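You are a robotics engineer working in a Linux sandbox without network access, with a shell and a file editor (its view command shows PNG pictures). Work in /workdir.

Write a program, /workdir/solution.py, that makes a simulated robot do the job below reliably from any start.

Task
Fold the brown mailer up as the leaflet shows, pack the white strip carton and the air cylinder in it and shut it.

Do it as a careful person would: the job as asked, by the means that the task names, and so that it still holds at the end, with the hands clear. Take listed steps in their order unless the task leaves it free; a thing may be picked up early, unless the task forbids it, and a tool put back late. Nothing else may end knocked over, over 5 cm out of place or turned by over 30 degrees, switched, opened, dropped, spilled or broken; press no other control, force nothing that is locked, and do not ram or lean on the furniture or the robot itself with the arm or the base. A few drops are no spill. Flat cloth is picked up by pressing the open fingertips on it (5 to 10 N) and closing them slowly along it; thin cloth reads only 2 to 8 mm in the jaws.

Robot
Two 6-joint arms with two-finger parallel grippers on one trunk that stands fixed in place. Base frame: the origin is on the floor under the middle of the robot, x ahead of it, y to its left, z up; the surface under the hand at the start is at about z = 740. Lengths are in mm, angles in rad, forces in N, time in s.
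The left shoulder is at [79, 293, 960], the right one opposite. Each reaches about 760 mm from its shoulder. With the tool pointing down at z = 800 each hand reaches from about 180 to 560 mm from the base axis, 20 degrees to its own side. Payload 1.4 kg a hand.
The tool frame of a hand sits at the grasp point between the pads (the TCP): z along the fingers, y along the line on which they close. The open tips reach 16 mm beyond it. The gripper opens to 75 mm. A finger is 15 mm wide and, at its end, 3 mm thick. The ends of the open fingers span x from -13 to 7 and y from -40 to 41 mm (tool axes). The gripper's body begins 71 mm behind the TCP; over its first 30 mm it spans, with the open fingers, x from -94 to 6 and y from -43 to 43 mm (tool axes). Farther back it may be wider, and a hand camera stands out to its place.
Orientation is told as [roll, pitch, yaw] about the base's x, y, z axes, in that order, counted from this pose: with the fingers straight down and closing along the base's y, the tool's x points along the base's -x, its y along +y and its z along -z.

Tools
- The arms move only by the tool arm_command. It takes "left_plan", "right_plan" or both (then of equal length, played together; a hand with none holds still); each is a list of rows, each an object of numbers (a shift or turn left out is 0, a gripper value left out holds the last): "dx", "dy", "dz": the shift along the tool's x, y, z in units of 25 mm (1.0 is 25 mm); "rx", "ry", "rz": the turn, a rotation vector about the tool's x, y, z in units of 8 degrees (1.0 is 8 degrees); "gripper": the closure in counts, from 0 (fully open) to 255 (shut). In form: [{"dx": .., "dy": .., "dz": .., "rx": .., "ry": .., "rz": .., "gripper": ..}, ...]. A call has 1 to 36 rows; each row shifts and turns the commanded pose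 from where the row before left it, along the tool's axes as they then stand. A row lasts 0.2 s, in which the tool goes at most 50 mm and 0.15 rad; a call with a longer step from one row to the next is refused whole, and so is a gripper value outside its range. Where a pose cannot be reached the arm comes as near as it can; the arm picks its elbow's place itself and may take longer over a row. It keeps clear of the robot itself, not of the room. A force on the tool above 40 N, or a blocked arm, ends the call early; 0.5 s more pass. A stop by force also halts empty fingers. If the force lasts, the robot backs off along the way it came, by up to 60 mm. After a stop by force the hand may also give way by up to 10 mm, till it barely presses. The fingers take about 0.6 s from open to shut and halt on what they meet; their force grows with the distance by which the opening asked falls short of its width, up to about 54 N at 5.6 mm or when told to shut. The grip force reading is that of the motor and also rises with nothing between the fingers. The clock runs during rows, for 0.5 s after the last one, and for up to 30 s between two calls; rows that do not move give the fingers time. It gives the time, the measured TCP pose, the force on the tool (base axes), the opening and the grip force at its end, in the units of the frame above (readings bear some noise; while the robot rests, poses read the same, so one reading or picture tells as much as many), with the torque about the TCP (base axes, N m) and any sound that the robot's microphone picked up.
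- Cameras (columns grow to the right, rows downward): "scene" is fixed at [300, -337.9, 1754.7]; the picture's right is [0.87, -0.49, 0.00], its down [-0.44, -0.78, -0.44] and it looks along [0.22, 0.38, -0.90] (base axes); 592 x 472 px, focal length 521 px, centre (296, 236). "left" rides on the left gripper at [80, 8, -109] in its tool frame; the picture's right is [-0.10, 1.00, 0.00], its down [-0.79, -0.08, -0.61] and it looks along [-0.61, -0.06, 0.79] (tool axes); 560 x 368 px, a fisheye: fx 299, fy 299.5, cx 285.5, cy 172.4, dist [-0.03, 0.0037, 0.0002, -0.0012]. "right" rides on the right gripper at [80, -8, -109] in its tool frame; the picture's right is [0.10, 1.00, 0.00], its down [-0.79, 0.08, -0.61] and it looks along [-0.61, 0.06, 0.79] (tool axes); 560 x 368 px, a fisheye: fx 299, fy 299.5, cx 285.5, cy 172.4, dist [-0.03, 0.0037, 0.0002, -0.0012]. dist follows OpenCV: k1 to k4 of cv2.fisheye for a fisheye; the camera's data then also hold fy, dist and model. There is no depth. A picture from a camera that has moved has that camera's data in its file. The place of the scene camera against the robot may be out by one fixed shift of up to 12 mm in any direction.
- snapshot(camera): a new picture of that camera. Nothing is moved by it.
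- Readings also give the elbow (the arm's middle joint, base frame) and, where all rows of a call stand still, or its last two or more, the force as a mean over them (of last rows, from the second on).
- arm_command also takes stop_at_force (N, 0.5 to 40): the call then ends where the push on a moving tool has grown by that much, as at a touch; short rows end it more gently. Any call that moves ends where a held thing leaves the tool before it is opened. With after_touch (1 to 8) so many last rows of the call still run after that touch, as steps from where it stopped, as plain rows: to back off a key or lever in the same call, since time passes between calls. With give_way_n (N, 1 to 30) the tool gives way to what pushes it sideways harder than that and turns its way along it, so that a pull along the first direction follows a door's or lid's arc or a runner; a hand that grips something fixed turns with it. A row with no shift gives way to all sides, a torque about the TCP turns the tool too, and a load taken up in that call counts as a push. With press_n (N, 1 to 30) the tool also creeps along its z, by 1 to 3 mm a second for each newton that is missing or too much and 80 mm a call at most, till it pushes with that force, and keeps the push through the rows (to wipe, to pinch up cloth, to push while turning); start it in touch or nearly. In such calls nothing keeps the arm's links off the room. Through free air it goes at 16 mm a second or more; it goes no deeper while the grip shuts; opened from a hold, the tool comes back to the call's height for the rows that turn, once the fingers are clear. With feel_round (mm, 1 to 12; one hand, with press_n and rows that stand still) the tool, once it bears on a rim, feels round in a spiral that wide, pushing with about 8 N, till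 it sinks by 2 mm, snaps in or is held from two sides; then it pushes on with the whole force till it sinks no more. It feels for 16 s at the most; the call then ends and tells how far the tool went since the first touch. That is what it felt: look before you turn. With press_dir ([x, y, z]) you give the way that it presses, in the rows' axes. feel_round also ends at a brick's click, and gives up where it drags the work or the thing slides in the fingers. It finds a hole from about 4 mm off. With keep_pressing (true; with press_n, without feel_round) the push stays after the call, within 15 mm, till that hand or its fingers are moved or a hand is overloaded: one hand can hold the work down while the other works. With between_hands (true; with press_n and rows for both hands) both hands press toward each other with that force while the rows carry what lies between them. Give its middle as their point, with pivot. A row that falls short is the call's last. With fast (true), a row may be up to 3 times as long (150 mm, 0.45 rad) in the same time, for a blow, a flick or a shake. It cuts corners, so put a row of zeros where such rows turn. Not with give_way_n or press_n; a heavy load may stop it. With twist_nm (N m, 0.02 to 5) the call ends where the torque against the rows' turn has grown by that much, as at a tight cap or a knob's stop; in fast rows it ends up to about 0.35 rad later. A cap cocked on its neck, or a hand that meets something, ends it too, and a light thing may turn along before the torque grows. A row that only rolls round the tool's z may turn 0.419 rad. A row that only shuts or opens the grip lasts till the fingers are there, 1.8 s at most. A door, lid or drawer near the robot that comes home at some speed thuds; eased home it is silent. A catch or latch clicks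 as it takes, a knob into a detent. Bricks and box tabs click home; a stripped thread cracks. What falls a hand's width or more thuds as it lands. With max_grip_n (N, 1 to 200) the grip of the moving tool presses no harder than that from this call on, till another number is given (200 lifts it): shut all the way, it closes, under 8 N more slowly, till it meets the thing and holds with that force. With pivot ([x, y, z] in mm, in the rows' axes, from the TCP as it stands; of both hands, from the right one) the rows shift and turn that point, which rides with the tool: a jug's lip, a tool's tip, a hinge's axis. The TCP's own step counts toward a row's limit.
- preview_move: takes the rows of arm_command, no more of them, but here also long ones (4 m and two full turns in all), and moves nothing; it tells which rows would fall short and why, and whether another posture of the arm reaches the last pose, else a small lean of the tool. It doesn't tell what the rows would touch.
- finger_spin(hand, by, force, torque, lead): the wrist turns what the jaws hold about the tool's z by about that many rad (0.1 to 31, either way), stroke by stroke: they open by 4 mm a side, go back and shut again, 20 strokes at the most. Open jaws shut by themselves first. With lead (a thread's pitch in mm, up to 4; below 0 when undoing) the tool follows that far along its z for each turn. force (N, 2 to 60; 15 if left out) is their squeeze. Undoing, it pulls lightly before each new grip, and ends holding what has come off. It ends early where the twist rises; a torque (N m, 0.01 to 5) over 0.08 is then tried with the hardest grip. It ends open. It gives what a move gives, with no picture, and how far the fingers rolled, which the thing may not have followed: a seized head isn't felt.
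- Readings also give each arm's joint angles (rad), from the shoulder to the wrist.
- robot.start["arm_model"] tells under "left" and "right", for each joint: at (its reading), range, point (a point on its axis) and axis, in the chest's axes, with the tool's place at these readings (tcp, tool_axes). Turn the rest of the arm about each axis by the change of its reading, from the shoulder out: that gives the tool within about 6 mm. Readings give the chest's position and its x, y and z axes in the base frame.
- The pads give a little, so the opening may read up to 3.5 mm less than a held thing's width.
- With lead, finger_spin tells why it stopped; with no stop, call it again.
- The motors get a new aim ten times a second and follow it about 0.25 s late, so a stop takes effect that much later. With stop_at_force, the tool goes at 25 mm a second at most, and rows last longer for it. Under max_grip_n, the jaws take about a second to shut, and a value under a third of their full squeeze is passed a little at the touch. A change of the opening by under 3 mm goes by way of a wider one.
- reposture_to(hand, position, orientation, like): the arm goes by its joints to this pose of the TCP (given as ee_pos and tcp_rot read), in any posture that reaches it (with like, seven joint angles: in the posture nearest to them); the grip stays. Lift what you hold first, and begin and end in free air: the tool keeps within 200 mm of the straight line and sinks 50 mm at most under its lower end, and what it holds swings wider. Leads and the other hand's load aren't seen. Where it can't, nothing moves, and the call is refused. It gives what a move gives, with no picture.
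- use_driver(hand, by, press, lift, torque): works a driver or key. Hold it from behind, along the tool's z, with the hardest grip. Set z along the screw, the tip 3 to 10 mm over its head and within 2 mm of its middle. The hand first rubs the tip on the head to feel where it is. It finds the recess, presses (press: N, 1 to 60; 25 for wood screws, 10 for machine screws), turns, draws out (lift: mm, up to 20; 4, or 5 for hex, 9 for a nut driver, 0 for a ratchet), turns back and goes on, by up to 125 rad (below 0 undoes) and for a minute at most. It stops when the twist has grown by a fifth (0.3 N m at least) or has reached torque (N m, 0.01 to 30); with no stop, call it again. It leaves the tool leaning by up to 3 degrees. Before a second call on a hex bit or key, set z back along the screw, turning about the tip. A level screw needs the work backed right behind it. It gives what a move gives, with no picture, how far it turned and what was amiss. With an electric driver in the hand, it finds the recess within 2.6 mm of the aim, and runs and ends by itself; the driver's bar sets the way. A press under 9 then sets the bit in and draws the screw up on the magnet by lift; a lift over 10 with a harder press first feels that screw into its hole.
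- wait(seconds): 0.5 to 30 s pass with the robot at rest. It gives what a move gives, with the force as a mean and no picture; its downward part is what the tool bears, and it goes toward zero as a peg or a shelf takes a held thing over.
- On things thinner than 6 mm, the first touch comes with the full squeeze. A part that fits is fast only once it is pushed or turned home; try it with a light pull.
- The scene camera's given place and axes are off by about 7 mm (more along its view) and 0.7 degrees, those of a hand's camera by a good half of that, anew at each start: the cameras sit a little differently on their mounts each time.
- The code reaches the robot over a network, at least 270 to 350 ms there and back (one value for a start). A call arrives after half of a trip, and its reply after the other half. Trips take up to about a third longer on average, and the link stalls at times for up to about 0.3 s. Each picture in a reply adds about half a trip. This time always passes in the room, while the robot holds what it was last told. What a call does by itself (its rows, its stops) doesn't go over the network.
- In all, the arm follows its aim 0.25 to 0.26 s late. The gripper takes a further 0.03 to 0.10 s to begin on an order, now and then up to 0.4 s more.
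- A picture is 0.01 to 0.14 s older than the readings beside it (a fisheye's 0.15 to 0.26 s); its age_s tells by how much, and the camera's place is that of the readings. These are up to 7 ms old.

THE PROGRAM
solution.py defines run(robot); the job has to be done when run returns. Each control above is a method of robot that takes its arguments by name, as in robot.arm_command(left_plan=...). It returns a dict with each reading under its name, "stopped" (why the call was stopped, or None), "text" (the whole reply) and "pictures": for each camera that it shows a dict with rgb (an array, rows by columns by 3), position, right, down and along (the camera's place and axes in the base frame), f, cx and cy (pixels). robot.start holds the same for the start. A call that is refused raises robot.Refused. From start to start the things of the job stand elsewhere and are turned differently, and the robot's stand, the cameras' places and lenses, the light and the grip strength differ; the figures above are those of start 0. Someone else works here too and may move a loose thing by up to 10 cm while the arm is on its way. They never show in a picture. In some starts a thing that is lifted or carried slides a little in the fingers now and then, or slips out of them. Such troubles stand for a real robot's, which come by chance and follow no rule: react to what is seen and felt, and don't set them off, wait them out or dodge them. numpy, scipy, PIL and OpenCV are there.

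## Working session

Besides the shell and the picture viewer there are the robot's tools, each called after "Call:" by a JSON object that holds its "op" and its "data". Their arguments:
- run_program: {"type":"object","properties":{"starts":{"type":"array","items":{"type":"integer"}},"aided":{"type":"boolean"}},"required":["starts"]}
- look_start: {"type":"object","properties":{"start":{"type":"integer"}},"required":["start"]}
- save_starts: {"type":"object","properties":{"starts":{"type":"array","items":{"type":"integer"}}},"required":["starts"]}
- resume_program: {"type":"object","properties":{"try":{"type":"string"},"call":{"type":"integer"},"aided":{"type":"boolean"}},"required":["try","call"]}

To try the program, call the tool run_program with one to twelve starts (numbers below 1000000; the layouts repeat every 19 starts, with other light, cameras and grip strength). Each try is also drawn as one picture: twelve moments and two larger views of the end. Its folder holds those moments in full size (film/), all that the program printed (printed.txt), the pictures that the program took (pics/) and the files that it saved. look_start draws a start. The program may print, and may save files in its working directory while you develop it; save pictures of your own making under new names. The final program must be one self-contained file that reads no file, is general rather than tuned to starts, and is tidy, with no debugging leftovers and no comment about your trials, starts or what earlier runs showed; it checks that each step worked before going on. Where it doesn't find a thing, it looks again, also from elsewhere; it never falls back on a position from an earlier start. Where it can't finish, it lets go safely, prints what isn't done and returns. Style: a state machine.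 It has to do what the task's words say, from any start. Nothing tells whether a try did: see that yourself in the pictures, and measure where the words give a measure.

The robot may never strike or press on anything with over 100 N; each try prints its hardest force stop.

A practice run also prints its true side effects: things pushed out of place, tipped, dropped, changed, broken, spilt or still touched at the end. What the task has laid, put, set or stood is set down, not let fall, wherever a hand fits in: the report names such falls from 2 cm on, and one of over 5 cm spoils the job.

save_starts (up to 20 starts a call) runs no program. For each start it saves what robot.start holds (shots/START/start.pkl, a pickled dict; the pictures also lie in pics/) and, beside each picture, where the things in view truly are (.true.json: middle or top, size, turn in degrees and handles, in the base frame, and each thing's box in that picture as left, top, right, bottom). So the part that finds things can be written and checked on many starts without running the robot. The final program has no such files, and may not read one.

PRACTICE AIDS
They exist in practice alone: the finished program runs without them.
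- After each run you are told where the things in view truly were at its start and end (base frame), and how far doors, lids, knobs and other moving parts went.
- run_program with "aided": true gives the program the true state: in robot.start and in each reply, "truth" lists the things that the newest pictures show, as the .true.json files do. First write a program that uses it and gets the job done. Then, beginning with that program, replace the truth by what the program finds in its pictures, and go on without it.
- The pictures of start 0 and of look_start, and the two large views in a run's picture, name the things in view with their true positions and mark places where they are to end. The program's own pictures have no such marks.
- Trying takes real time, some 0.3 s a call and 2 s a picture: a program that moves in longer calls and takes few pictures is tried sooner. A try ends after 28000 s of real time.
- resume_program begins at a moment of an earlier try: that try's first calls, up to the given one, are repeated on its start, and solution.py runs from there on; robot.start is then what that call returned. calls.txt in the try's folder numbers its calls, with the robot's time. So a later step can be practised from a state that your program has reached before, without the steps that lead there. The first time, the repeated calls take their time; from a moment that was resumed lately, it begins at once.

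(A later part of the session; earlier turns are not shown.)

```bash
cd /workdir && sed -n 268,480p src/e_job.py
```

```text
        self.eyes.note_room(view.bare() | ndimage.binary_dilation(flat, iterations=4))

    def fits(self, way):
        """Whether a hand stays clear of the mailer's side walls and its lid, once they stand."""
        x, y, z = apply(inv(self.box) @ way.T, np.vstack([HAND_EDGES, HAND_CORNERS])).T
        walls = (np.abs(x) < 65) & (np.abs(np.abs(y) - 100) < 12) & (z < 74)
        lid = (x > 55) & (np.abs(y) < 150) & (z < 240)
        return 'left outer' not in self.angles or not (walls | lid).any()

    def corners(self, name):
        """An item's corners in the mailer's frame."""
        return apply(inv(self.box) @ self.items[name], footprint(name))

    def inside(self, name):
        return bool((np.abs(self.corners(name)[:, :2] - (5, 0)) < (70, 104)).all())

    def holds(self, name, goals):
        """The easiest grip on an item (in its own frame), with the hand's way at one of the goals, which are (cost, pose) each.

        A hand that is rolled to one side reaches farther that way. The item then settles square between the jaws.
        """
        hand, place, (length, width, _) = ITEM_HAND[name], self.items[name], ITEMS[name]
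        shifts, side = (length / 2 - 22) * np.linspace(-1, 1, 5), math.degrees(math.asin(11 / width))
        free = lambda *ways: all(self.fits(way) and self.arms.reaches(hand, way, 23, .72) for way in ways)
        risk = lambda grip: sum(self.eyes.risk(way.moved(place)) for way in (grip, grip.shifted(z=45).toward(over(grip), .5)))
        takes = [(abs(shift) + abs(tilt) + 40 * abs(k) + risk(rolled), square, rolled)
                 for heading, shift, tilt, k in itertools.product((0, 180), shifts, (0, 15, -15, 30, -30, 42), (0, 1, -1))
                 for square in [Way((shift, 0, 7), aim(heading, tilt))] for rolled in [square.but(R=rx(k * side) @ square.R)]]
        best = Hold(math.inf, None, None, None)
        for cost, square, rolled in sorted(takes, key=cheapest):
            if cost < best.cost and free(rolled.moved(place), over(rolled).moved(place)):
                holds = [Hold(cost + more + self.eyes.risk(end), rolled, end, goal) for more, goal in goals if cost + more < best.cost
                         for turn in (0, 180) for end in [square.moved(goal @ pose(R=rz(turn)))]]
                best = next((hold for hold in sorted(holds, key=cheapest) if hold.cost < best.cost and free(hold.end, hold.end.shifted(z=85))), best)
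        return best

    def look_at(self, name, near, reach, level=0):
        """An item's pose as its hand's camera sees it near a point, or None."""
        value, place = self.eyes.look(ITEM_HAND[name]).find_item(name, near, reach, level)
        #% self.arms.robot.compare_item(name, value, place)
        return place if value > MATCH - .07 * (level > 0) else None

    def pick(self, name, goals):
        """Takes an item so that it can be set down at one of the goals. Gives the hand's ways at both places, and that goal."""
        hand, width = ITEM_HAND[name], ITEMS[name][1]
        for attempt in range(6):
            place = self.items[name]
            _, grip, end, goal = self.holds(name, goals)
            if grip is None:
                raise Trouble(f'the {name} lies out of reach')
            self.arms.travel(hand, over(grip).moved(place), rest=1)
            seen = self.look_at(name, place[:3, 3], 110)
            if seen is not None:
                self.items[name] = seen @ pose(R=rz(180 * (abs(yaw_of(inv(place) @ seen)) > 90)))
                if gap(place, self.items[name])[0] > 20 or gap(place, self.items[name])[1] > .17:
                    continue
            elif attempt % 3 < 2:
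                self.find(name)
                continue
            start, wide = grip.moved(self.items[name]), width + 14 if self.inside(name) else width + 22 if abs(grip.R[1, 2]) > .1 else OPEN
            self.arms.go({hand: [start.but(width=wide).shifted(0, 0, 45), start]}, step=22, rest=1)
            self.arms.go({hand: [start.but(width=0)]}, rest=3, max_grip_n=30)
            if abs(self.arms.width(hand) - width) < 6:
                return start, end, goal
            self.arms.go({hand: [start.but(width=wide)]}, rest=2, max_grip_n=200)
            self.arms.go({hand: [start.shifted(z=85)]})
            self.find(name)
        raise Trouble(f'the {name} could not be picked up')

    def set_down(self, name, way, room):
        """Lowers a held item the last bit, opens the jaws by `room` and lifts the hand."""
        hand = ITEM_HAND[name]
        self.arms.go({hand: [way.but(push=(0, 0, -2))]}, step=8, rest=1)
        self.arms.go({hand: [way.but(width=min(ITEMS[name][1] + room, OPEN))]}, rest=2, max_grip_n=200)
        self.arms.go({hand: [way.shifted(z=30), way.shifted(z=95)]}, step=20)

    def carrying_height(self, name, start, stop):
        """How high the held item goes between two ways: low, in case it slips, where it and the hand pass over bare table alone."""
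        half = self.arms.halfway(ITEM_HAND[name], start, stop)
        ways = [a.toward(b, s) for a, b in ((start, half), (half, stop)) for s in np.linspace(0, 1, 8)]
        swept = Floor.cells(*[apply(way.T @ inv(start.T) @ self.items[name], footprint(name, 8)) for way in ways])
        mailer = Floor.cells(apply(self.box, [(x, y, 0) for x, y in band(-75, 75, 115)]))
        bare = self.eyes.clear(Floor.POINTS[swept]).mean() > .99 and not (swept & mailer).any()
        return next((z for z in (35, 60) if bare and max(self.eyes.risk(way.shifted(z=z - 10)) for way in ways) < 10), 95)

    def transfer(self, name, goals, via=None):
        """Picks an item up and sets it down at one of the goals. Into the mailer it goes from the point via, over the side wall."""
        hand = ITEM_HAND[name]
        for _ in range(6):
            start, end, goal = self.pick(name, goals)
            stop = end if via is None else end.but(P=(*via[:2], end.P[2]))
            low = self.carrying_height(name, start, stop)
            high = low if via is None else 85
            try:
                self.arms.go({hand: [start.shifted(z=low)]}, step=30, keep=True)
                self.arms.travel(hand, stop.shifted(z=low), keep=True)
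                self.arms.go({hand: [stop.shifted(z=high), end.shifted(z=high), end.shifted(z=14)]}, step=25, keep=True)
                if self.arms.width(hand) > ITEMS[name][1] - 6:
                    self.items[name] = goal
                    return self.set_down(name, end, 30 if via is None else 8)
            except Slip:
                pass
            except Trouble:
                if abs(self.arms.width(hand) - ITEMS[name][1]) < 6:
                    self.arms.go({hand: [self.arms.way[hand].but(P=(*self.arms.way[hand].P[:2], start.P[2] + 85))]})
                    self.arms.travel(hand, start.shifted(z=85))
                    self.set_down(name, start, 30)
                raise
            self.find(name)
            self.arms.anchor()
        raise Trouble(f'the {name} keeps slipping out of the jaws')

    def clear_table(self):
        """Moves the items out of the room that the work needs, to bare parts of the table."""
        stops = course(self.box, on_table(*SIDEWAYS), 1, 25)
        panels = [np.c_[outline, np.zeros(len(outline))] for _, _, _, outline in PANELS.values()]
        needed = Floor.cells(WORK_AREA) | ndimage.binary_dilation(Floor.cells(*[apply(T, P) for T in stops for P in panels]), iterations=5)
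        for name in ITEMS:
            self.find(name)
        for name in ITEMS:
            if (needed & Floor.cells(apply(self.items[name], footprint(name)))).any():
                self.transfer(name, self.parking(name, needed))
        return 'turn_blank'

    def parking(self, name, needed):
        """Places for an item outside the needed cells from which its hand can easily take it again, as (cost, pose)."""
        hand, options = ITEM_HAND[name], []
        for x, y, yaw in itertools.product(range(-300, 136, 15), range(-135, 136, 15), (0, 25, -25, 50, -50, 90)):
            spot = on_table(*np.add(PARKS[name], (x, y)), yaw)
            if not (needed & Floor.cells(apply(spot, footprint(name, 6)))).any() and self.eyes.clear(Floor.POINTS[Floor.cells(apply(spot, footprint(name, 20)))]).mean() > .99:
                options.append((math.hypot(x, y) / 2 + abs(yaw) / 4 + self.eyes.risk(Way((0, 0, 7), aim(0, 20)).moved(spot)), spot))
        handy = lambda spot: any(self.arms.reaches(hand, Way((0, 0, 7), aim(0, tilt)).moved(spot), 23, .8) for tilt in (0, 15, 30, 42))
        return list(itertools.islice((option for option in sorted(options, key=cheapest) if handy(option[1])), 150))

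    def drag(self, goal):
        """Slides the flat blank toward the goal under two fingertips, set far apart on small panels."""
        spots = [(x, s * y, CARD) for x, y in ((-90, 127), (0, 135), (90, 127), (185, 115), (265, 0), (-90, 0)) for s in (1, -1)]
        for share in (1, .7, .5, .3):
            stops = course(self.box, goal, share, 7)
            tracks = [np.array([apply(T, spot) for T in stops]) for spot in spots]
            handy = {h: [t for t in tracks if t[:, 0].min() > 268 and self.arms.span(h, t).max() < 530] for h in HANDS}
            pairs = [((a - b)[:, 1].min(), a, b) for a in handy['left'] for b in handy['right']]
            apart, *pair = max(pairs, key=lambda p: p[0], default=(0,))
            if apart > 190:
                break
        else:
            raise Trouble('the blank lies out of reach')
        ways = {h: [Way(P, self.arms.stance(h, P), push=2.5 * unit(v + 1e-6) + (0, 0, -4.5), width=0)
                    for P, v in zip(track, np.gradient(track, axis=0))] for h, track in zip(HANDS, pair)}
        both = lambda k, *legs: {h: [ways[h][k].shifted(z=z).but(push=(0, 0, -f)) for z, f in legs] for h in HANDS}
        self.arms.go(both(0, (45, 0), (10, 0)))
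        self.arms.go(both(0, (0, 0), (0, 4.5)), step=6)
        self.arms.go(ways, step=16, turn=.08)
        self.arms.go(both(-1, (0, 4), (0, 0), (10, 0), (45, 0)), step=15)
        self.arms.go({h: [Way((330, 270, TABLE + 130), aim(), width=0).sided(h)] for h in HANDS})
        self.box = stops[-1]

    def turn_blank(self):
        x, y, yaw = SIDEWAYS
        left = yaw - yaw_of(self.box)
        if abs(left) < 5 and np.hypot(*(self.box[:2, 3] - (x, y))) < 12:
            self.arms.anchor()
            return 'crease_back'
        stages = max(1, math.ceil(abs(left) / 62))
        goal = blend(self.box, on_table(x, y, yaw), 1 / stages)
        self.drag(blend(self.box, goal, 1.15))
        self.see(shift=20, turn=8)
        return 'turn_blank'

    def pinch(self, hand, grip, wide=50):
        """Shuts the jaws, which stand round a card, and tells whether they hold it."""
        self.move({hand: [grip.but(width=wide)]}, step=10)
        self.move({hand: [grip]}, rest=1)
        if self.arms.width(hand) > 1.2:
            return True
        self.move({hand: [grip.but(width=wide)]})
        return False

    def scoop(self, hand, y, z, grip):
        """Slides one jaw, at the height z, under a raised edge at y and takes the edge. Tells whether that worked."""
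        low = lambda dy, dz: Way((grip.P[0], y + dy, z + dz), lean(54), (0, 28, 16), width=56)
        self.move({hand: [low(18, 12), low(10, 0)]}, step=20)
        self.move({hand: [low(-15, 0)]}, step=7)
        #@ **self.arms.later
        if abs(self.frame[:3, 1] @ self.arms.lag(hand)) < 9 and self.pinch(hand, grip, 56):
            return True
        self.move({hand: [low(20, 16)]})
        return False

    def take_edge(self, hand, names, creases, lifted, grip):
        """Takes the free edge of a strip of panels between the jaws, which end at the grip.

        If the strip lies flat, a fingertip is pressed against the edge, rolled in under it and lifts it till the creases stand at
        the angles `lifted`. The edge then stays far enough off the table for a jaw to go under it.
        """
        x, y = grip.P[0], creases[-1]
        edge = lambda deep, **how: by_edge(x, creases, [self.angles.get(name, 0) for name in names], deep, **how)
        height = edge(0).P[2]
        if height > 55:
            self.move({hand: [edge(-35, width=50).shifted(z=30), edge(-25, width=50)]})
            if self.pinch(hand, edge(20)):
                return
            raise Trouble('a raised edge was missed')
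        self.move({hand: [Way((x, y + 15, 95), lean(14, 6), width=0)]})
        if height > 12 and self.scoop(hand, y, 4, grip):
            return
        pry = lambda dy, z, out, heading, tilt, *push: Way((x, y + dy, z), lean(out, heading, tilt), (6.5, -3, 16), (0, *push), 0)
        arc = [by_edge(x, creases, s * np.array(lifted), deep=14).P for s in (.7, 1)]
        for _ in range(3):
            self.move({hand: [pry(14, 40, 14, 6, 0, 0, 0), pry(11, 14, 14, 6, 0, 0, 0)]})
            self.move({hand: [pry(7, 0, 14, 6, 0, 0, -2), pry(0, 0, 14, 6, 0, -5, -2)]}, step=4)
            self.move({hand: [pry(0, 0, 14, 6, 0, -8, -1), pry(0, 5, 14, 6, -8, -8, 0), pry(0, 10, 14, 6, -25, -8, 0), pry(0, 11, 16, -15, -25, -8, 0),
                              pry(-1, 18, 38, -15, -25, -4, 0), pry(-3, 32, 54, -15, -22, -3, 0)]}, step=4)
```

```bash
cd /workdir && sed -n 480,690p src/e_job.py
```

```text
                              pry(-1, 18, 38, -15, -25, -4, 0), pry(-3, 32, 54, -15, -22, -3, 0)]}, step=4)
            self.move({hand: [pry(-15, 42, 58, -10, -15, -1, 0), *[pry(P[1] - y, P[2], 56, -3, -5, 0, 0) for P in arc]]}, step=9, turn=.1)
            self.move({hand: [pry(arc[0][1] - y, arc[0][2], 56, 0, 0, 0, 0), pry(16, 45, 54, 0, 0, 0, 0)]}, step=20)
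            if self.scoop(hand, y, 4, grip):
                return
        raise Trouble('an edge of the blank could not be lifted')

    def pin_from_front(self):
        """Pins the base with the right hand, which comes from above in case the blank has tipped onto its lid."""
        hold = Way((-15, 20, CARD), lean(52), (0, 3, 16), width=0)
        if not self.arms.presses('right'):
            self.move({'right': [hold.but(P=(-15, 130, 135), R=lean(35)), hold.but(P=(-15, 35, 115), R=lean(28))]})
            self.move({'right': [hold.but(P=(-15, 22, 35), R=lean(35)), hold.shifted(z=14)]}, step=18, rest=1)
            self.press('right', hold)

    def crease_back(self):
        """Raises the back wall by the lid's far edge, to give it a first bend."""
        arc = lambda *angles, **how: by_edge(0, BACK, angles, **how)
        self.expect({'back': 26, 'lid': 7, 'tilt': 0}, {'back': 26, 'lid': 7, 'tilt': 25})
        self.pin_from_front()
        #@ later=dict(back=9, lid=10, flap=9)
        self.take_edge('left', ('back', 'lid', 'flap'), BACK, (29, 13, 4), arc(12, 4, 2))
        #@ back=80, lid=2, flap=0
        self.move({'left': [*[arc(a, b, 0, pull=3) for a, b in ((18, 6), (28, 3), (40, 3), (53, 3), (66, 3)) if a > self.angles.get('back', 0)],
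                            arc(82, 1, 0, pull=2)]}, step=12)
        #@ back=48, lid=0
        self.move({'left': [arc(66, 0, 0), arc(48, 0, 0)]}, step=20)
        self.check_pinch('left')
        self.angles.update(back=26, lid=7, tilt=0)
        return 'crease_front'

    def check_pinch(self, hand):
        if self.arms.width(hand) < 1.2:
            raise Trouble(f'the card is not in the {hand} hand')

    def crease_front(self):
        """Tips the blank by its lid, so that the right hand can take the front wall and give it a first bend."""
        x, tip = -15, 26
        arc = lambda *angles, **how: by_edge(0, BACK, angles, **how)
        if not 1.2 < self.arms.width('left') < 6:
            return 'crease_back'
        self.expect({'front': 14}, {'front': 14, 'tilt': 25}, {'tilt': 25})
        self.move({'right': [Way((-15, 30, 20), lean(55)), Way((x, 140, 75), lean(50))]})
        #@ M=self.box @ about((59, 0, 0), (0, 1, 0), 13), later={}
        self.move({'left': [arc(32, 0, 0), arc(17, 0, 0)]}, step=12)
        if not self.scoop('right', 120, 14, by_edge(x, (-59, 121.5), [tip])):
            raise Trouble('the front wall was not caught')
        self.move({'left': [arc(17, 0, 0, width=50), arc(22, 0, 0, deep=-20, width=50).but(R=lean(60))]}, step=20)
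        bend = lambda angle, **how: by_edge(x, FRONT, [angle], **how)
        #@ front=34
        self.move({'right': [bend(32), bend(45, down=2.5)]}, step=8)
        self.check_pinch('right')
        #@ front=19
        self.move({'right': [bend(30), bend(30, width=30), bend(30, deep=-20, width=30), Way((x, 145, 80), lean(45))]}, step=12)
        self.pin_from_front()
        self.expect({'front': 14, 'back': 25})
        self.see(shift=15, turn=4)
        return 'back_wall'

    def back_wall(self):
        """Pushes the back wall far over and holds it there, so that it springs back to about upright."""
        x, start = -10, self.angles['back']
        if start > 72:
            return 'front_wall'
        self.expect({'back': 81, 'tilt': 0})
        push = lambda *steps: [on_wall(x, 59, a, 52, lean(out), f, width=0) for a, out, f in steps if a > start]
        ways = push((48, 72, 0), (60, 68, 1), (75, 60, 3), (88, 52, 5), (100, 45, 6), (115, 35, 7), (128, 25, 8), (140, 15, 12))
        self.pin_from_front()
        self.move({'left': [Way((25, 295, 150), lean(50), width=0), Way((25, 290, 60), lean(70)), Way((12, 220, 30), lean(70)), Way((x, 121, 27), lean(70))]})
        #@ back=140
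        self.move({'left': ways}, step=8)
        self.arms.wait(8)
        #@ back=84
        self.move({'left': push((125, 25, 4), (105, 40, 2), (84, 50, 0)) + [Way((x, 90, 55), lean(50))]}, step=12)
        self.see()
        return 'back_wall'

    def front_wall(self):
        """The same for the front wall, while the left hand pins the base from over the lid."""
        x, start = np.clip(314 - apply(self.frame, (0, -59, 0))[0], -32, 0), self.angles['front']
        if start > 72:
            return 'turn_back'
        self.expect({'front': 82})
        push = lambda *steps: [on_wall(x, 59, a, 51, lean(out, 0, tilt), f, width=0) for a, out, tilt, f in steps if a > start]
        under = lambda r, off: on_wall(x, 59, start, r, lean(54), off=off, width=0)
        hold = Way((x + 77, 10, CARD), lean(0, 0, 3), width=0)
        clear = [Way((-15, 30, 25), lean(50))] * self.arms.presses('right') + [Way((x, 145, 75), lean(50), width=0), Way((x, 142, 18), lean(56))]
        self.move({'left': OVER_LID + [Way((20, 0, 110), lean(0, 0, 10)), hold.shifted(z=14)], 'right': clear}, rest=1)
        self.press('left', hold, 22, -2)
        #@ front=30
        self.move({'right': [Way((x, 132, 4), lean(54), width=0), under(51, 8.5)]}, step=8)
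        #@ front=140
        self.move({'right': push((25, 58, 0, 3), (48, 62, 0, 3.5), (70, 60, 8, 4), (90, 58, 12, 4.5), (110, 56, 12, 5.5), (126, 53, 12, 7), (140, 50, 12, 10))}, step=8, turn=.08)
        self.arms.wait(8)
        #@ front=84
        self.move({'right': push((125, 52, 12, 4), (105, 52, 10, 2), (84, 50, 8, 0)) + [Way((x, 105, 62), lean(45))]}, step=12)
        self.move({'left': [hold, Way((35, 5, 130), lean(0, 0, 15)), *OVER_LID[:1:-1], Way((-60, 330, 200), lean(0, 0, 10))],
                   'right': [Way((-10, 140, 95), lean(25))]})
        self.see()
        self.arms.anchor()
        return 'front_wall'

    def slide(self, goal, heading=90):
        """Takes the mailer by its front wall and slides it to the goal."""
        slant = 90 - self.angles['front']
        grip = lambda box, width=PINCH: Way((-59 - 38 * sind(slant), 0, 38), ry(-slant) @ aim(heading), width=width).moved(box)
        self.arms.go({'right': [Way((-115, 0, 100), aim(min(heading, 0)), width=40).moved(self.box), grip(self.box, 40).shifted(z=55), grip(self.box, 40)]}, rest=1)
        self.arms.go({'right': [grip(self.box)]}, rest=1)
        self.check_pinch('right')
        #@ M=goal
        self.arms.go({'right': [grip(blend(self.box, goal, s)) for s in (.25, .5, .75, 1)]}, step=15, turn=.08)
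        self.moved_to(goal)
        self.arms.go({'right': [grip(goal, 40)]}, rest=1)
        self.arms.go({'right': [grip(goal, 40).shifted(z=55), Way((-115, 0, 100), aim(0)).moved(goal)]})

    def turn_back(self):
        """Slides the mailer round till the lid is on the far side."""
        goal = on_table(*STRAIGHT)
        if gap(self.box, goal)[0] < 12 and abs(yaw_of(self.box)) < 4:
            return 'ears right'
        self.angles['back'] = min(self.angles['back'], 77)
        if yaw_of(self.box) > 60:
            self.slide(blend(self.box, goal, .5), -90)
        else:
            self.slide(goal)
        self.see()
        return 'turn_back'

    def rise(self, *hands):
        """Takes hands out of the box and to their own sides."""
        paths = {}
        for h in hands:
            now = self.here(h).by_tip()
            paths[h] = [now, now.but(P=(now.P[0] - 25, now.P[1] + 12, 95)) if now.P[2] < 90 else now, BESIDE]
        if any(gap(path[0].T, BESIDE.T)[0] > 20 for path in paths.values()):
            self.move(paths)

    def review(self):
        """Ends a step: takes both hands off the mailer and looks at it."""
        self.rise(*HANDS)
        self.see()

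    def ready(self, room=32):
        """Begins a step: brings the mailer back to its place if it has wandered, and both hands beside it."""
        x, y = self.box[:2, 3] - STRAIGHT[:2]
        if not (-14 < x < room and abs(y) < 28 and abs(yaw_of(self.box)) < 7) and self.angles.get('lid', 0) < 20:
            self.stand_aside()
            self.slide(on_table(*STRAIGHT))
            self.review()
        self.rise(*HANDS)
        self.arms.anchor()

    def hold(self, hand, x=-14, z=CARD):
        """Pins the base to the table, through what lies on it up to the height z."""
        way = Way((x, 8 - z / 3, z), lean(23 - z / 5, 0, 22), (6.5, 3, 16), width=0)
        self.move({hand: [way.but(P=(-45, 150, 110)), way.but(P=(x - 26, 20, 95)), way.shifted(z=14)]})
        self.press(hand, way)

    def front_ear(self, hand):
        at = lambda a, out, heading, back, f, off=4: on_panel('left front ear', (-83, 142), {**self.angles, 'left front ear': a}, lean(out, heading, 0, back), f, off, width=0)
        first = at(0, 10, 68, 20, 0, 18)
        self.move({hand: [first.shifted(z=70), first]})
        #@ **{hand + ' front ear': 70}
        self.move({hand: [at(0, 10, 68, 20, 0), at(35, 15, 58, 18, 1), at(70, 25, 35, 16, 1.5)]}, step=9)
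        #@ **{hand + ' front ear': 140}
        self.move({hand: [at(95, 32, 15, 18, 1.5), at(120, 38, 0, 18, 1.5), at(140, 42, 0, 16, 2)]}, step=9)
        self.arms.wait(7)
        #@ **{hand + ' front ear': 83}
        self.move({hand: [at(110, 40, 0, 18, 1), at(83, 40, 0, 18, 0, 10), at(83, 45, 0, 10, 0, 60).shifted(z=10)]}, step=15)

    def back_ear(self, hand):
        at = lambda a, out, tilt, f, off=6: on_panel('left back ear', (86, 142), {**self.angles, 'left back ear': a}, lean(out, 0, tilt), f, off, width=0)
        first = at(0, 62, -8, 0, 20)
        self.move({hand: [first.shifted(-60, 50, 15), first.shifted(0, 45, 10), first]})
        #@ **{hand + ' back ear': 70}
        self.move({hand: [at(0, 62, -8, 0), at(35, 62, 0, 1), at(70, 62, 12, 2)]}, step=9)
        #@ **{hand + ' back ear': 140}
        self.move({hand: [at(95, 62, 24, 2.5), at(120, 60, 30, 3), at(148, 63, 32, 4.5)]}, step=9)
        self.arms.wait(7)
        #@ **{hand + ' back ear': 83}
        self.move({hand: [at(110, 60, 30, 1), at(83, 55, 20, 0, 12), at(83, 45, 15, 0, 60).shifted(-20, 0, 15)]}, step=15)

    def square(self):
        """Pushes the front and back walls, which have given way, upright again."""
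        hand = 'left'
        if min(self.angles['back'], self.angles['front']) > 75:
            return 'crease_side left'
        self.ready(14)
        self.expect({'back': 81, 'front': 82})
        self.hold('right')
        back = lambda a, y, f=0, off=8: on_panel('back', (160, y), {'back': a}, lean(62, 0, -10), f, off, width=0)
        #@ back=66
        self.move({hand: [back(66, 165, 0, 20).shifted(x=-50, z=-20), back(66, 165, 0, 16), back(66, 108, 0, 16)]}, step=20)
        #@ back=92
        self.move({hand: [back(93, 108, 1)]}, step=8, rest=2)
        #@ back=83
        self.move({hand: [back(78, 108), back(78, 170, 0, 12)]}, step=15)
        front = lambda a, y, f=0, off=4: on_panel('front', (-106, y), {'front': a}, lean(10, 62, 0, 20), f, off, width=0)
        #@ front=66
        self.move({hand: [Way((20, 180, 70), lean(40, 20, 0, 10)), front(66, 150, 0, 14).shifted(z=20), front(66, 70, 0, 14)]}, step=25)
        #@ front=92
        self.move({hand: [front(92, 70, 2)]}, step=8, rest=2)
        #@ front=83
        self.move({hand: [front(78, 70), front(78, 90, 0, 8).shifted(z=50)]}, step=15)
        self.review()
        return 'square'

    def ears(self, hand):
        front, back = f'{hand} front ear', f'{hand} back ear'
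        if min(self.angles.get(front, 0), self.angles.get(back, 0)) > 60:
            return 'ears left' if hand == 'right' else 'square'
```

```bash
cd /workdir && cat src/a_geo.py src/b_arm.py src/c_box.py
```

```text
import collections
import contextlib
import functools
import itertools
import math
import re

import cv2
import numpy as np
from scipy import ndimage
from scipy.optimize import least_squares

HANDS = ('left', 'right')
OTHER = {'left': 'right', 'right': 'left'}
SIGN = {'left': 1, 'right': -1}
TABLE = 740.0


class Trouble(Exception):
    """A step did not work."""


class Blocked(Trouble):
    """The robot took an arm for blocked and let up."""


class Slip(Trouble):
    """A carried thing left the jaws."""


# ---------------------------------------------------------------- geometry

DOWN = np.diag([-1.0, 1.0, -1.0])


def sind(deg):
    return math.sin(math.radians(deg))


def cosd(deg):
    return math.cos(math.radians(deg))


def wrap(deg, period=360):
    return (deg + period / 2) % period - period / 2


def unit(v):
    v = np.asarray(v, float)
    return v / np.linalg.norm(v)


def rot(v):
    return cv2.Rodrigues(np.asarray(v, float).reshape(3, 1))[0]


def rotvec(R):
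    w = np.array([R[2, 1] - R[1, 2], R[0, 2] - R[2, 0], R[1, 0] - R[0, 1]]) / 2
    s, c = np.linalg.norm(w), (np.trace(R) - 1) / 2
    if s < 1e-6:
        return w if c > 0 else cv2.Rodrigues(np.ascontiguousarray(R))[0].ravel()
    return w * math.atan2(s, c) / s


def rx(deg):
    return rot([math.radians(deg), 0, 0])


def ry(deg):
    return rot([0, math.radians(deg), 0])


def rz(deg):
    return rot([0, 0, math.radians(deg)])


def pose(p=(0, 0, 0), R=None):
    T = np.eye(4)
    T[:3, 3] = p
    if R is not None:
        T[:3, :3] = R
    return T


def on_table(x, y, yaw):
    return pose((x, y, TABLE), rz(yaw))


def yaw_of(T):
    return math.degrees(math.atan2(T[1, 0], T[0, 0]))


def inv(T):
    return pose(-T[:3, :3].T @ T[:3, 3], T[:3, :3].T)


def apply(T, P):
    return np.asarray(P, float) @ T[:3, :3].T + T[:3, 3]


def twist(v):
    return pose(v[:3], rot(v[3:6]))


def about(point, axis, deg):
    p = np.asarray(point, float)
    R = rot(math.radians(deg) * unit(axis))
    return pose(p - R @ p, R)


def blend(A, B, s):
    return pose(A[:3, 3] + s * (B[:3, 3] - A[:3, 3]), A[:3, :3] @ rot(s * rotvec(A[:3, :3].T @ B[:3, :3])))


def gap(A, B):
    return np.linalg.norm(A[:3, 3] - B[:3, 3]), np.linalg.norm(rotvec(A[:3, :3].T @ B[:3, :3]))


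def aim(heading=0, tilt=0, roll=0):
    """A hand's orientation: turned by heading, the fingers swung forward by tilt and to the left by roll."""
    return rz(heading) @ ry(-tilt) @ rx(roll) @ DOWN


def lean(deg, heading=0, tilt=0, back=0):
    """The same, with the hand then leant back toward -x and out toward +y."""
    return rx(-deg) @ ry(-back) @ aim(heading, tilt)


def lens(picture, P):
    """Pixels of points given in the camera's own axes."""
    x, y, z = P[..., 0], P[..., 1], P[..., 2]
    if picture.get('model') == 'fisheye':
        r = np.hypot(x, y)
        a, k = np.arctan2(r, z), picture['dist']
        s = a * (1 + a * a * (k[0] + a * a * (k[1] + a * a * (k[2] + a * a * k[3])))) / np.maximum(r, 1e-9)
        return np.stack([picture['cx'] + picture['f'] * x * s, picture['cy'] + picture['fy'] * y * s], -1)
    return np.stack([picture['cx'] + picture['f'] * x / z, picture['cy'] + picture['f'] * y / z], -1)


def cam_pose(picture):
    u, _, vt = np.linalg.svd(np.array([picture['right'], picture['down'], picture['along']]).T)
    return pose(picture['position'], u @ vt)


def read_pose(reading, hand):
    a = reading[hand + '_tcp_rot']
    return pose(reading[hand + '_ee_pos'], rot([0, 0, a[2]]) @ rot([0, a[1], 0]) @ rot([a[0], 0, 0]) @ DOWN)
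# ---------------------------------------------------------------- the arms

JOINTS = [0, 1, 3, 4, 5, 6]
TIP = np.array([0, 0, 16.0])
OPEN = 75.0
EASY_JOINTS = np.array([0, .5, 1.5, 1.1, 1.57, 0])
HAND_CORNERS = [(x, y, z) for x, ys, z in ((96, 18, -117), (-94, 44, -56), (6, 44, -82), (-45, 30, -190)) for y in (ys, -ys)]
HAND_EDGES = np.vstack([np.linspace(a, b, 12) for a, b in (((-8, 0, 16), (-94, 0, -56)), ((6, 0, 16), (6, 0, -82)))])
SHOULDERS = 172                # how far forward the robot's shoulder beam comes, with a margin
GIVE = 1 / np.array([80, 80, 80, 10, 10, 10.0]) + [.001, .001, .001, .009, .009, .009]    # rad per N m
LINK_WEIGHTS = np.array([1.47, .98, .47, .4, .7])[:, None] * [0, 0, -9.81e-3]
# An arm's errors: joint offsets, the camera's mount, the arm's mount and the sag of each joint.
ERROR_MEAN = np.r_[np.zeros(18), np.radians([0, .07, .05, .4, 0, 0])]
ERROR_SIGMA = np.r_[.02, .02, .02, .08, .04, .08, 3, 3, 7, .006, .006, .006, 20, 20, 10, .012, .012, .003,
                    np.radians([.01, .04, .06, .15, .15, .1])]


class Chain:
    """Kinematics of one arm, in the base frame."""

    def __init__(self, model, chest):
        self.q0 = np.array(model['at'])[JOINTS]
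        self.lo, self.hi = np.array(model['range'])[JOINTS].T
        self.points = np.array(model['point'])[JOINTS] + chest
        self.axes = np.array([unit(model['axis'][j]) for j in JOINTS])
        u, _, vt = np.linalg.svd(np.array(model['tool_axes']).T)
        self.tool = pose(np.array(model['tcp']) + chest, u @ vt)

    def frames(self, q):
        R, t = np.eye(3), np.zeros(3)
        points, axes = [], []
        for p, a, d in zip(self.points, self.axes, q - self.q0):
            points.append(R @ p + t)
            axes.append(R @ a)
            S = rot(a * d)
            t = t + R @ (p - S @ p)
            R = R @ S
        return pose(t, R) @ self.tool, np.array(points), np.array(axes)

    def fk(self, q):
        return self.frames(q)[0]

    def ik(self, T, at, q, lo, hi):
        """Joint angles for a pose, and what is left over (mm, rad). At a joint's end the point `at` counts most."""
        q, goal = np.clip(q, lo, hi), apply(T, at)
        for _ in range(40):
            F, points, axes = self.frames(q)
            P = apply(F, at)
            e = np.r_[goal - P, 40 * rotvec(T[:3, :3] @ F[:3, :3].T)]
            J = np.vstack([np.cross(axes, P - points).T, 40 * axes.T])
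            for _ in range(3):
                d = np.linalg.solve(J.T @ J + 10 * np.eye(6), J.T @ e)
                stuck = (q <= lo) & (d < 0) | (q >= hi) & (d > 0)
                if not stuck.any():
                    break
                J[:, stuck] = 0
            if np.abs(d).max() < 5e-5:
                break
            q = np.clip(q + d * min(1.0, 0.3 / np.abs(d).max()), lo, hi)
        return q, (np.linalg.norm(e[:3]), np.linalg.norm(e[3:]) / 40)


class Model:
    """Where a hand and its camera truly are for given joint readings."""

    def __init__(self, start, hand):
        self.chain = Chain(start['arm_model'][hand], np.array(start['chest position']))
        self.lens = inv(read_pose(start, hand)) @ cam_pose(start['pictures'][hand])
        self.root = pose(self.chain.points[0])
        self.error = ERROR_MEAN.copy()

    def load(self, q):
        F, points, axes = self.chain.frames(q)
        centres = np.vstack([(points[1:5] + points[2:6]) / 2, apply(F, [-35, 0, -85])])
        return np.array([np.cross(centres[max(j - 1, 0):] - points[j], LINK_WEIGHTS[max(j - 1, 0):]).sum(0) @ axes[j]
                         for j in range(6)])

    def mount(self, e):
        return self.root @ twist(e[12:18]) @ inv(self.root)

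    def tool(self, q, e=None, load=None):
        e = self.error if e is None else e
        load = self.load(q) if load is None else load
        return self.mount(e) @ self.chain.fk(q + e[:6] + e[18:] * load)

    def camera(self, e=None):
        return self.lens @ twist((self.error if e is None else e)[6:12])

    def solve(self, way, q):
        """Joint readings that truly bring the hand to the way, and by how much they miss it (mm, rad)."""
        c, e = self.chain, self.error
        shift = e[:6] + e[18:] * self.load(q)
        q, miss = c.ik(inv(self.mount(e)) @ way.T, way.at, q + shift, c.lo + shift + .03, c.hi + shift - .03)
        return q - e[:6] - e[18:] * self.load(q - shift), miss

    def command(self, way, q):
        """The pose to ask for so that the soft arm comes to the way and pushes there as it says."""
        q, miss = self.solve(way, q)
        F, points, axes = self.chain.frames(q)
        torque = np.cross(axes, apply(F, way.at) - points) @ way.push / 1000
        return q, self.chain.fk(q + torque * GIVE), miss


class Way:
    """A hand's pose, told by the place P of its point `at`, with the push of that point and the jaws' width."""

    def __init__(self, P, R, at=TIP, push=(0, 0, 0), width=None):
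        self.P, self.at, self.push = (np.array(v, float) for v in (P, at, push))
        self.R, self.width = R, width

    @property
    def T(self):
        return pose(self.P - self.R @ self.at, self.R)

    def but(self, **changes):
        return Way(**{**self.__dict__, **changes})

    def shifted(self, x=0, y=0, z=0):
        return self.but(P=self.P + (x, y, z))

    def by_tip(self):
        """The same pose, told by the fingertips and without its push."""
        return Way(apply(self.T, TIP), self.R, width=self.width)

    def moved(self, X):
        return Way(apply(X, self.P), X[:3, :3] @ self.R, self.at, X[:3, :3] @ self.push, self.width)

    def sided(self, hand):
        """The way itself for the left hand, its mirror image for the right."""
        S = np.diag([1.0, SIGN[hand], 1])
        return Way(S @ self.P, S @ self.R @ S, S @ self.at, S @ self.push, self.width)

    def toward(self, other, s):
        at = self.at + s * (other.at - self.at)
        a, b = apply(self.T, at), apply(other.T, at)
        return Way(a + s * (b - a), self.R @ rot(s * rotvec(self.R.T @ other.R)), at,
                   self.push + s * (other.push - self.push), other.width)


class Arms:
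    """Moves the hands through ways given in the base frame."""

    def __init__(self, robot):
        self.robot, self.reading, self.clicks = robot, robot.start, 0
        self.model = {h: Model(robot.start, h) for h in HANDS}
        self.way, self.q, self.asked = {}, {}, {}
        for h in HANDS:
            self.sync(h)

    def joints(self, hand):
        return np.array(self.reading[hand + '_joint angles'])[JOINTS]

    def tool(self, hand):
        return self.model[hand].tool(self.joints(hand))

    def width(self, hand):
        return self.reading[hand + '_width']

    def lag(self, hand):
        """How far the hand's point is from where it was sent."""
        way = self.way[hand]
        return way.P - apply(self.tool(hand), way.at)

    def sync(self, hand):
        T = self.tool(hand)
        self.way[hand], self.q[hand] = Way(apply(T, TIP), T[:3, :3]), self.joints(hand)
        self.asked[hand] = read_pose(self.reading, hand)

    def span(self, hand, P):
        """The distance of points from the arm's upright first axis."""
        return np.linalg.norm((P - self.model[hand].root[:3, 3])[..., :2], axis=-1)

    def stance(self, hand, P, heading=None):
        """A hand's easy orientation at P: upright when near, leaning toward its shoulder when far."""
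        out = P - self.model[hand].root[:3, 3]
        bearing = math.degrees(math.atan2(out[1], out[0]))
        tilt = np.clip((self.span(hand, P) - 410) / 4, 0, 50)
        return rz(bearing) @ ry(-tilt) @ aim(-bearing / 2 if heading is None else heading - bearing)

    def reaches(self, hand, way, margin=0, elbow=.55):
        """Whether the hand gets there with some travel left in each joint, a bent elbow, and clear of the robot's shoulders."""
        model = self.model[hand]
        q, miss = model.solve(way, EASY_JOINTS)
        spare = np.minimum(q - model.chain.lo, model.chain.hi - q).min()
        return miss[0] < 1 and miss[1] < .01 and spare > .12 and q[2] > elbow and apply(way.T, HAND_CORNERS)[:, 0].min() > SHOULDERS + margin

    def rows(self, paths, step, turn):
        """For each hand the (way, joints, pose to ask for) of every row; the hands take each leg together."""
        rows = {h: [(self.way[h], self.q[h], self.asked[h])] for h in paths}
        for k in range(max(map(len, paths.values()))):
            legs = {h: (rows[h][-1][0], path[min(k, len(path) - 1)]) for h, path in paths.items()}
            count = 1
            for h, (a, b) in legs.items():
                far, angle = gap(rows[h][-1][2], self.model[h].command(b, rows[h][-1][1])[1])
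                count = max(count, np.linalg.norm(apply(a.T, b.at) - b.P) / step, gap(a.T, b.T)[1] / turn,
                            far / 42, angle / .13, np.linalg.norm(a.push - b.push) / 4)
            count = math.ceil(count - 1e-6)
            for i in range(count):
                ends, parts = {}, 1
                for h, (a, b) in legs.items():
                    way = a.toward(b, (i + 1) / count)
                    q, asked, miss = self.model[h].command(way, rows[h][-1][1])
                    self.missed(h, miss)
                    far, angle = gap(rows[h][-1][2], asked)
                    ends[h], parts = (way, q, rows[h][-1][2], asked), max(parts, int(max(far / 49, angle / .148)) + 1)
                for h, (way, q, before, asked) in ends.items():
                    rows[h] += [(way, q, blend(before, asked, (j + 1) / parts)) for j in range(parts)]
        return {h: r[1:] for h, r in rows.items()}

    def missed(self, hand, miss):
        if miss[0] > 15 or miss[1] > .5:
            raise Trouble(f'a pose is out of the {hand} arm\'s reach')

    def go(self, paths, step=35, turn=0.12, rest=0, retries=3, keep=False, **options):
        """Takes hands through their ways. With keep, a held thing that leaves the jaws ends the move."""
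        rows = {h: r + r[-1:] * rest for h, r in self.rows(paths, step, turn).items()}
        while all(rows.values()):
            before = {h: [self.asked[h]] + [row[2] for row in r] for h, r in rows.items()}
            self.reading = self.robot.arm_command(**{h + '_plan': [self.row(h, *row) for row in r[:36]] for h, r in rows.items()}, **options)
            self.clicks += 'click' in self.reading['text']
            if self.reading['stopped']:
                rest_of = self.recover(rows, retries, keep)
                return self.go(rest_of, step, turn, rest, retries - 1, keep, **options)
            done = 36
            for key, text in self.reading.items():
                if 'out of reach' in key:
                    done = self.fell_short(key.split()[0], text, before)
            rows = {h: r[done:] for h, r in rows.items()}

    def fell_short(self, hand, text, asked):
        """A row that fell short ends its call. A little is let pass; gives the number of rows that ran."""
        done = int(re.search(r'row (\d+)', text)[1])
        short = [float(v) for v in re.search(r'short by ([\d.]+) mm and ([\d.]+)', text).groups()]
        self.asked.update({h: poses[done] for h, poses in asked.items()})
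        row = gap(asked[hand][done - 1], asked[hand][done])
        self.asked[hand] = blend(asked[hand][done], asked[hand][done - 1], min(1, max(short[0] / (row[0] + 1), short[1] / (row[1] + .02))))
        if short[0] > 25 or short[1] > .2:
            for h in asked:
                self.sync(h)
            raise Trouble(f'a pose is out of the {hand} arm\'s reach ({text})')
        return done

    def recover(self, rows, retries, keep):
        """After a stop both hands have let up. One that pinned the work presses again. Gives the ways that are left."""
        why = self.reading['stopped']
        number, let_go = re.search(r'row (\d+)', why), 'left the tool' in why
        pressing = {h: self.way[h] for h in HANDS if h not in rows and self.presses(h)}
        for h in HANDS:
            self.sync(h)
        if let_go and keep:
            raise Slip('a thing slipped out of the jaws')
        if not (retries and (let_go or any(f'({h} hand)' in why for h in pressing))):
            raise (Blocked if 'blocked' in why else Trouble)(f'a move was cut short ({why})')
        for h, way in pressing.items():
            self.press(h, way)
        done = int(number[1]) if number else 36
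        return {h: [row[0] for row in r[min(max(done - 2, 0), len(r) - 1):]] for h, r in rows.items()}

    def presses(self, hand):
        return bool(self.way[hand].push[2] < -10)

    def press(self, hand, way):
        """Sets a hand down on the work and builds up its push, less of it if the robot takes the arm for blocked."""
        for share in (1, .85, .7):
            with contextlib.suppress(Blocked):
                return self.go({hand: [way.but(push=(0, 0, 0)), way.but(push=share * way.push)]}, step=5, retries=1)
        raise Trouble(f'the {hand} hand could not pin the mailer')

    def halfway(self, hand, a, b):
        """The way between two others, with the hand turned the way round that its wrist allows."""
        model, half = self.model[hand], a.toward(b, .5)
        q = np.mean([model.solve(way, EASY_JOINTS)[0] for way in (a, b)], axis=0)
        return min([half, half.but(R=half.R @ rz(180))], key=lambda w: gap(w.T, model.chain.fk(q))[1])

    def travel(self, hand, way, **how):
        self.go({hand: [self.halfway(hand, self.way[hand].but(push=(0, 0, 0)), way), way]}, **how)

    def row(self, hand, way, q, asked):
        D = inv(self.asked[hand]) @ asked
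        v = np.r_[D[:3, 3] / 25, rotvec(D[:3, :3]) / math.radians(8)]
        row = dict(zip(('dx', 'dy', 'dz', 'rx', 'ry', 'rz'), v.round(5).tolist()))
        if way.width is not None:
            row['gripper'] = round(255 * (1 - way.width / OPEN))
        self.way[hand], self.q[hand], self.asked[hand] = way, q, asked
        return row

    def anchor(self):
        """Sets the commanded poses anew, as they creep over many relative steps. The hands must be in free air."""
        for h in HANDS:
            R = self.asked[h][:3, :3] @ DOWN
            angles = [math.atan2(R[2, 1], R[2, 2]), -math.asin(R[2, 0]), math.atan2(R[1, 0], R[0, 0])]
            try:
                self.reading = self.robot.reposture_to(hand=h, position=self.asked[h][:3, 3].tolist(), orientation=angles,
                                                       like=self.reading[h + '_joint angles'])
            except self.robot.Refused:
                pass

    def wait(self, seconds):
        self.reading = self.robot.wait(seconds=seconds)
# ---------------------------------------------------------------- the mailer

# The mailer in its own frame: origin under the middle of the base, x toward the lid, y to the left.
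CARD = 2.6
ITEMS = {'carton': (150, 45, 20), 'cylinder': (113, 32, 19)}
ITEM_HAND = {'carton': 'right', 'cylinder': 'left'}
def mirrored(points):
    return [(x, -y) for x, y in reversed(points)]
def band(x0, x1, y):
    return [(x0, -y), (x1, -y), (x1, y), (x0, y)]
def make_panels():
    """name: (parent, a point of the crease, its axis, outline), all as the blank lies flat."""
    P = {'base': (None, (0, 0), (0, 0), band(-59, 59, 103.4)),
         'front': ('base', (-59, 0), (0, 1), band(-121.5, -59, 100)),
         'back': ('base', (59, 0), (0, -1), band(59, 122, 100)),
         'lid': ('back', (122, 0), (0, -1), band(122, 237, 92)),
         'flap': ('lid', (237, 0), (0, -1), [(237, -88), (275, -88), (288, -83), (293, -70), (293, 70), (288, 83), (275, 88), (237, 88)])}
    ear = [(62, 100), (119, 100), (119, 132), (106, 155), (65, 155), (62, 152)]
    left = {'front ear': ('front', 100, [(-x, y) for x, y in reversed(ear)]),
            'back ear': ('back', 100, ear),
            'outer': ('base', 103.4, [(-59, 103.4), (59, 103.4), (59, 166.4), (-59, 166.4)]),
            'top': ('{} outer', 166.4, [(-54, 166.4), (54, 166.4), (54, 173.2), (-54, 173.2)]),
            'inner': ('{} top', 173.2, [(-54, 173.2), (54, 173.2), (54, 234.7), (-54, 234.7)]),
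            'wing': ('lid', 92, [(126, 92), (229, 92), (211, 145), (174, 145), (156, 135), (140, 122), (129, 106)])}
    for side, s in (('left', 1), ('right', -1)):
        for name, (parent, y, outline) in left.items():
            P[f'{side} {name}'] = (parent.format(side), (0, s * y), (s, 0), outline if s > 0 else mirrored(outline))
    return P
PANELS = make_panels()
def panel_poses(angles):
    T = {'base': np.eye(4)}
    for name, (parent, point, axis, _) in PANELS.items():
        if parent:
            T[name] = T[parent] @ about((*point, CARD / 2), (*axis, 0), angles.get(name, 0))
    return T
```

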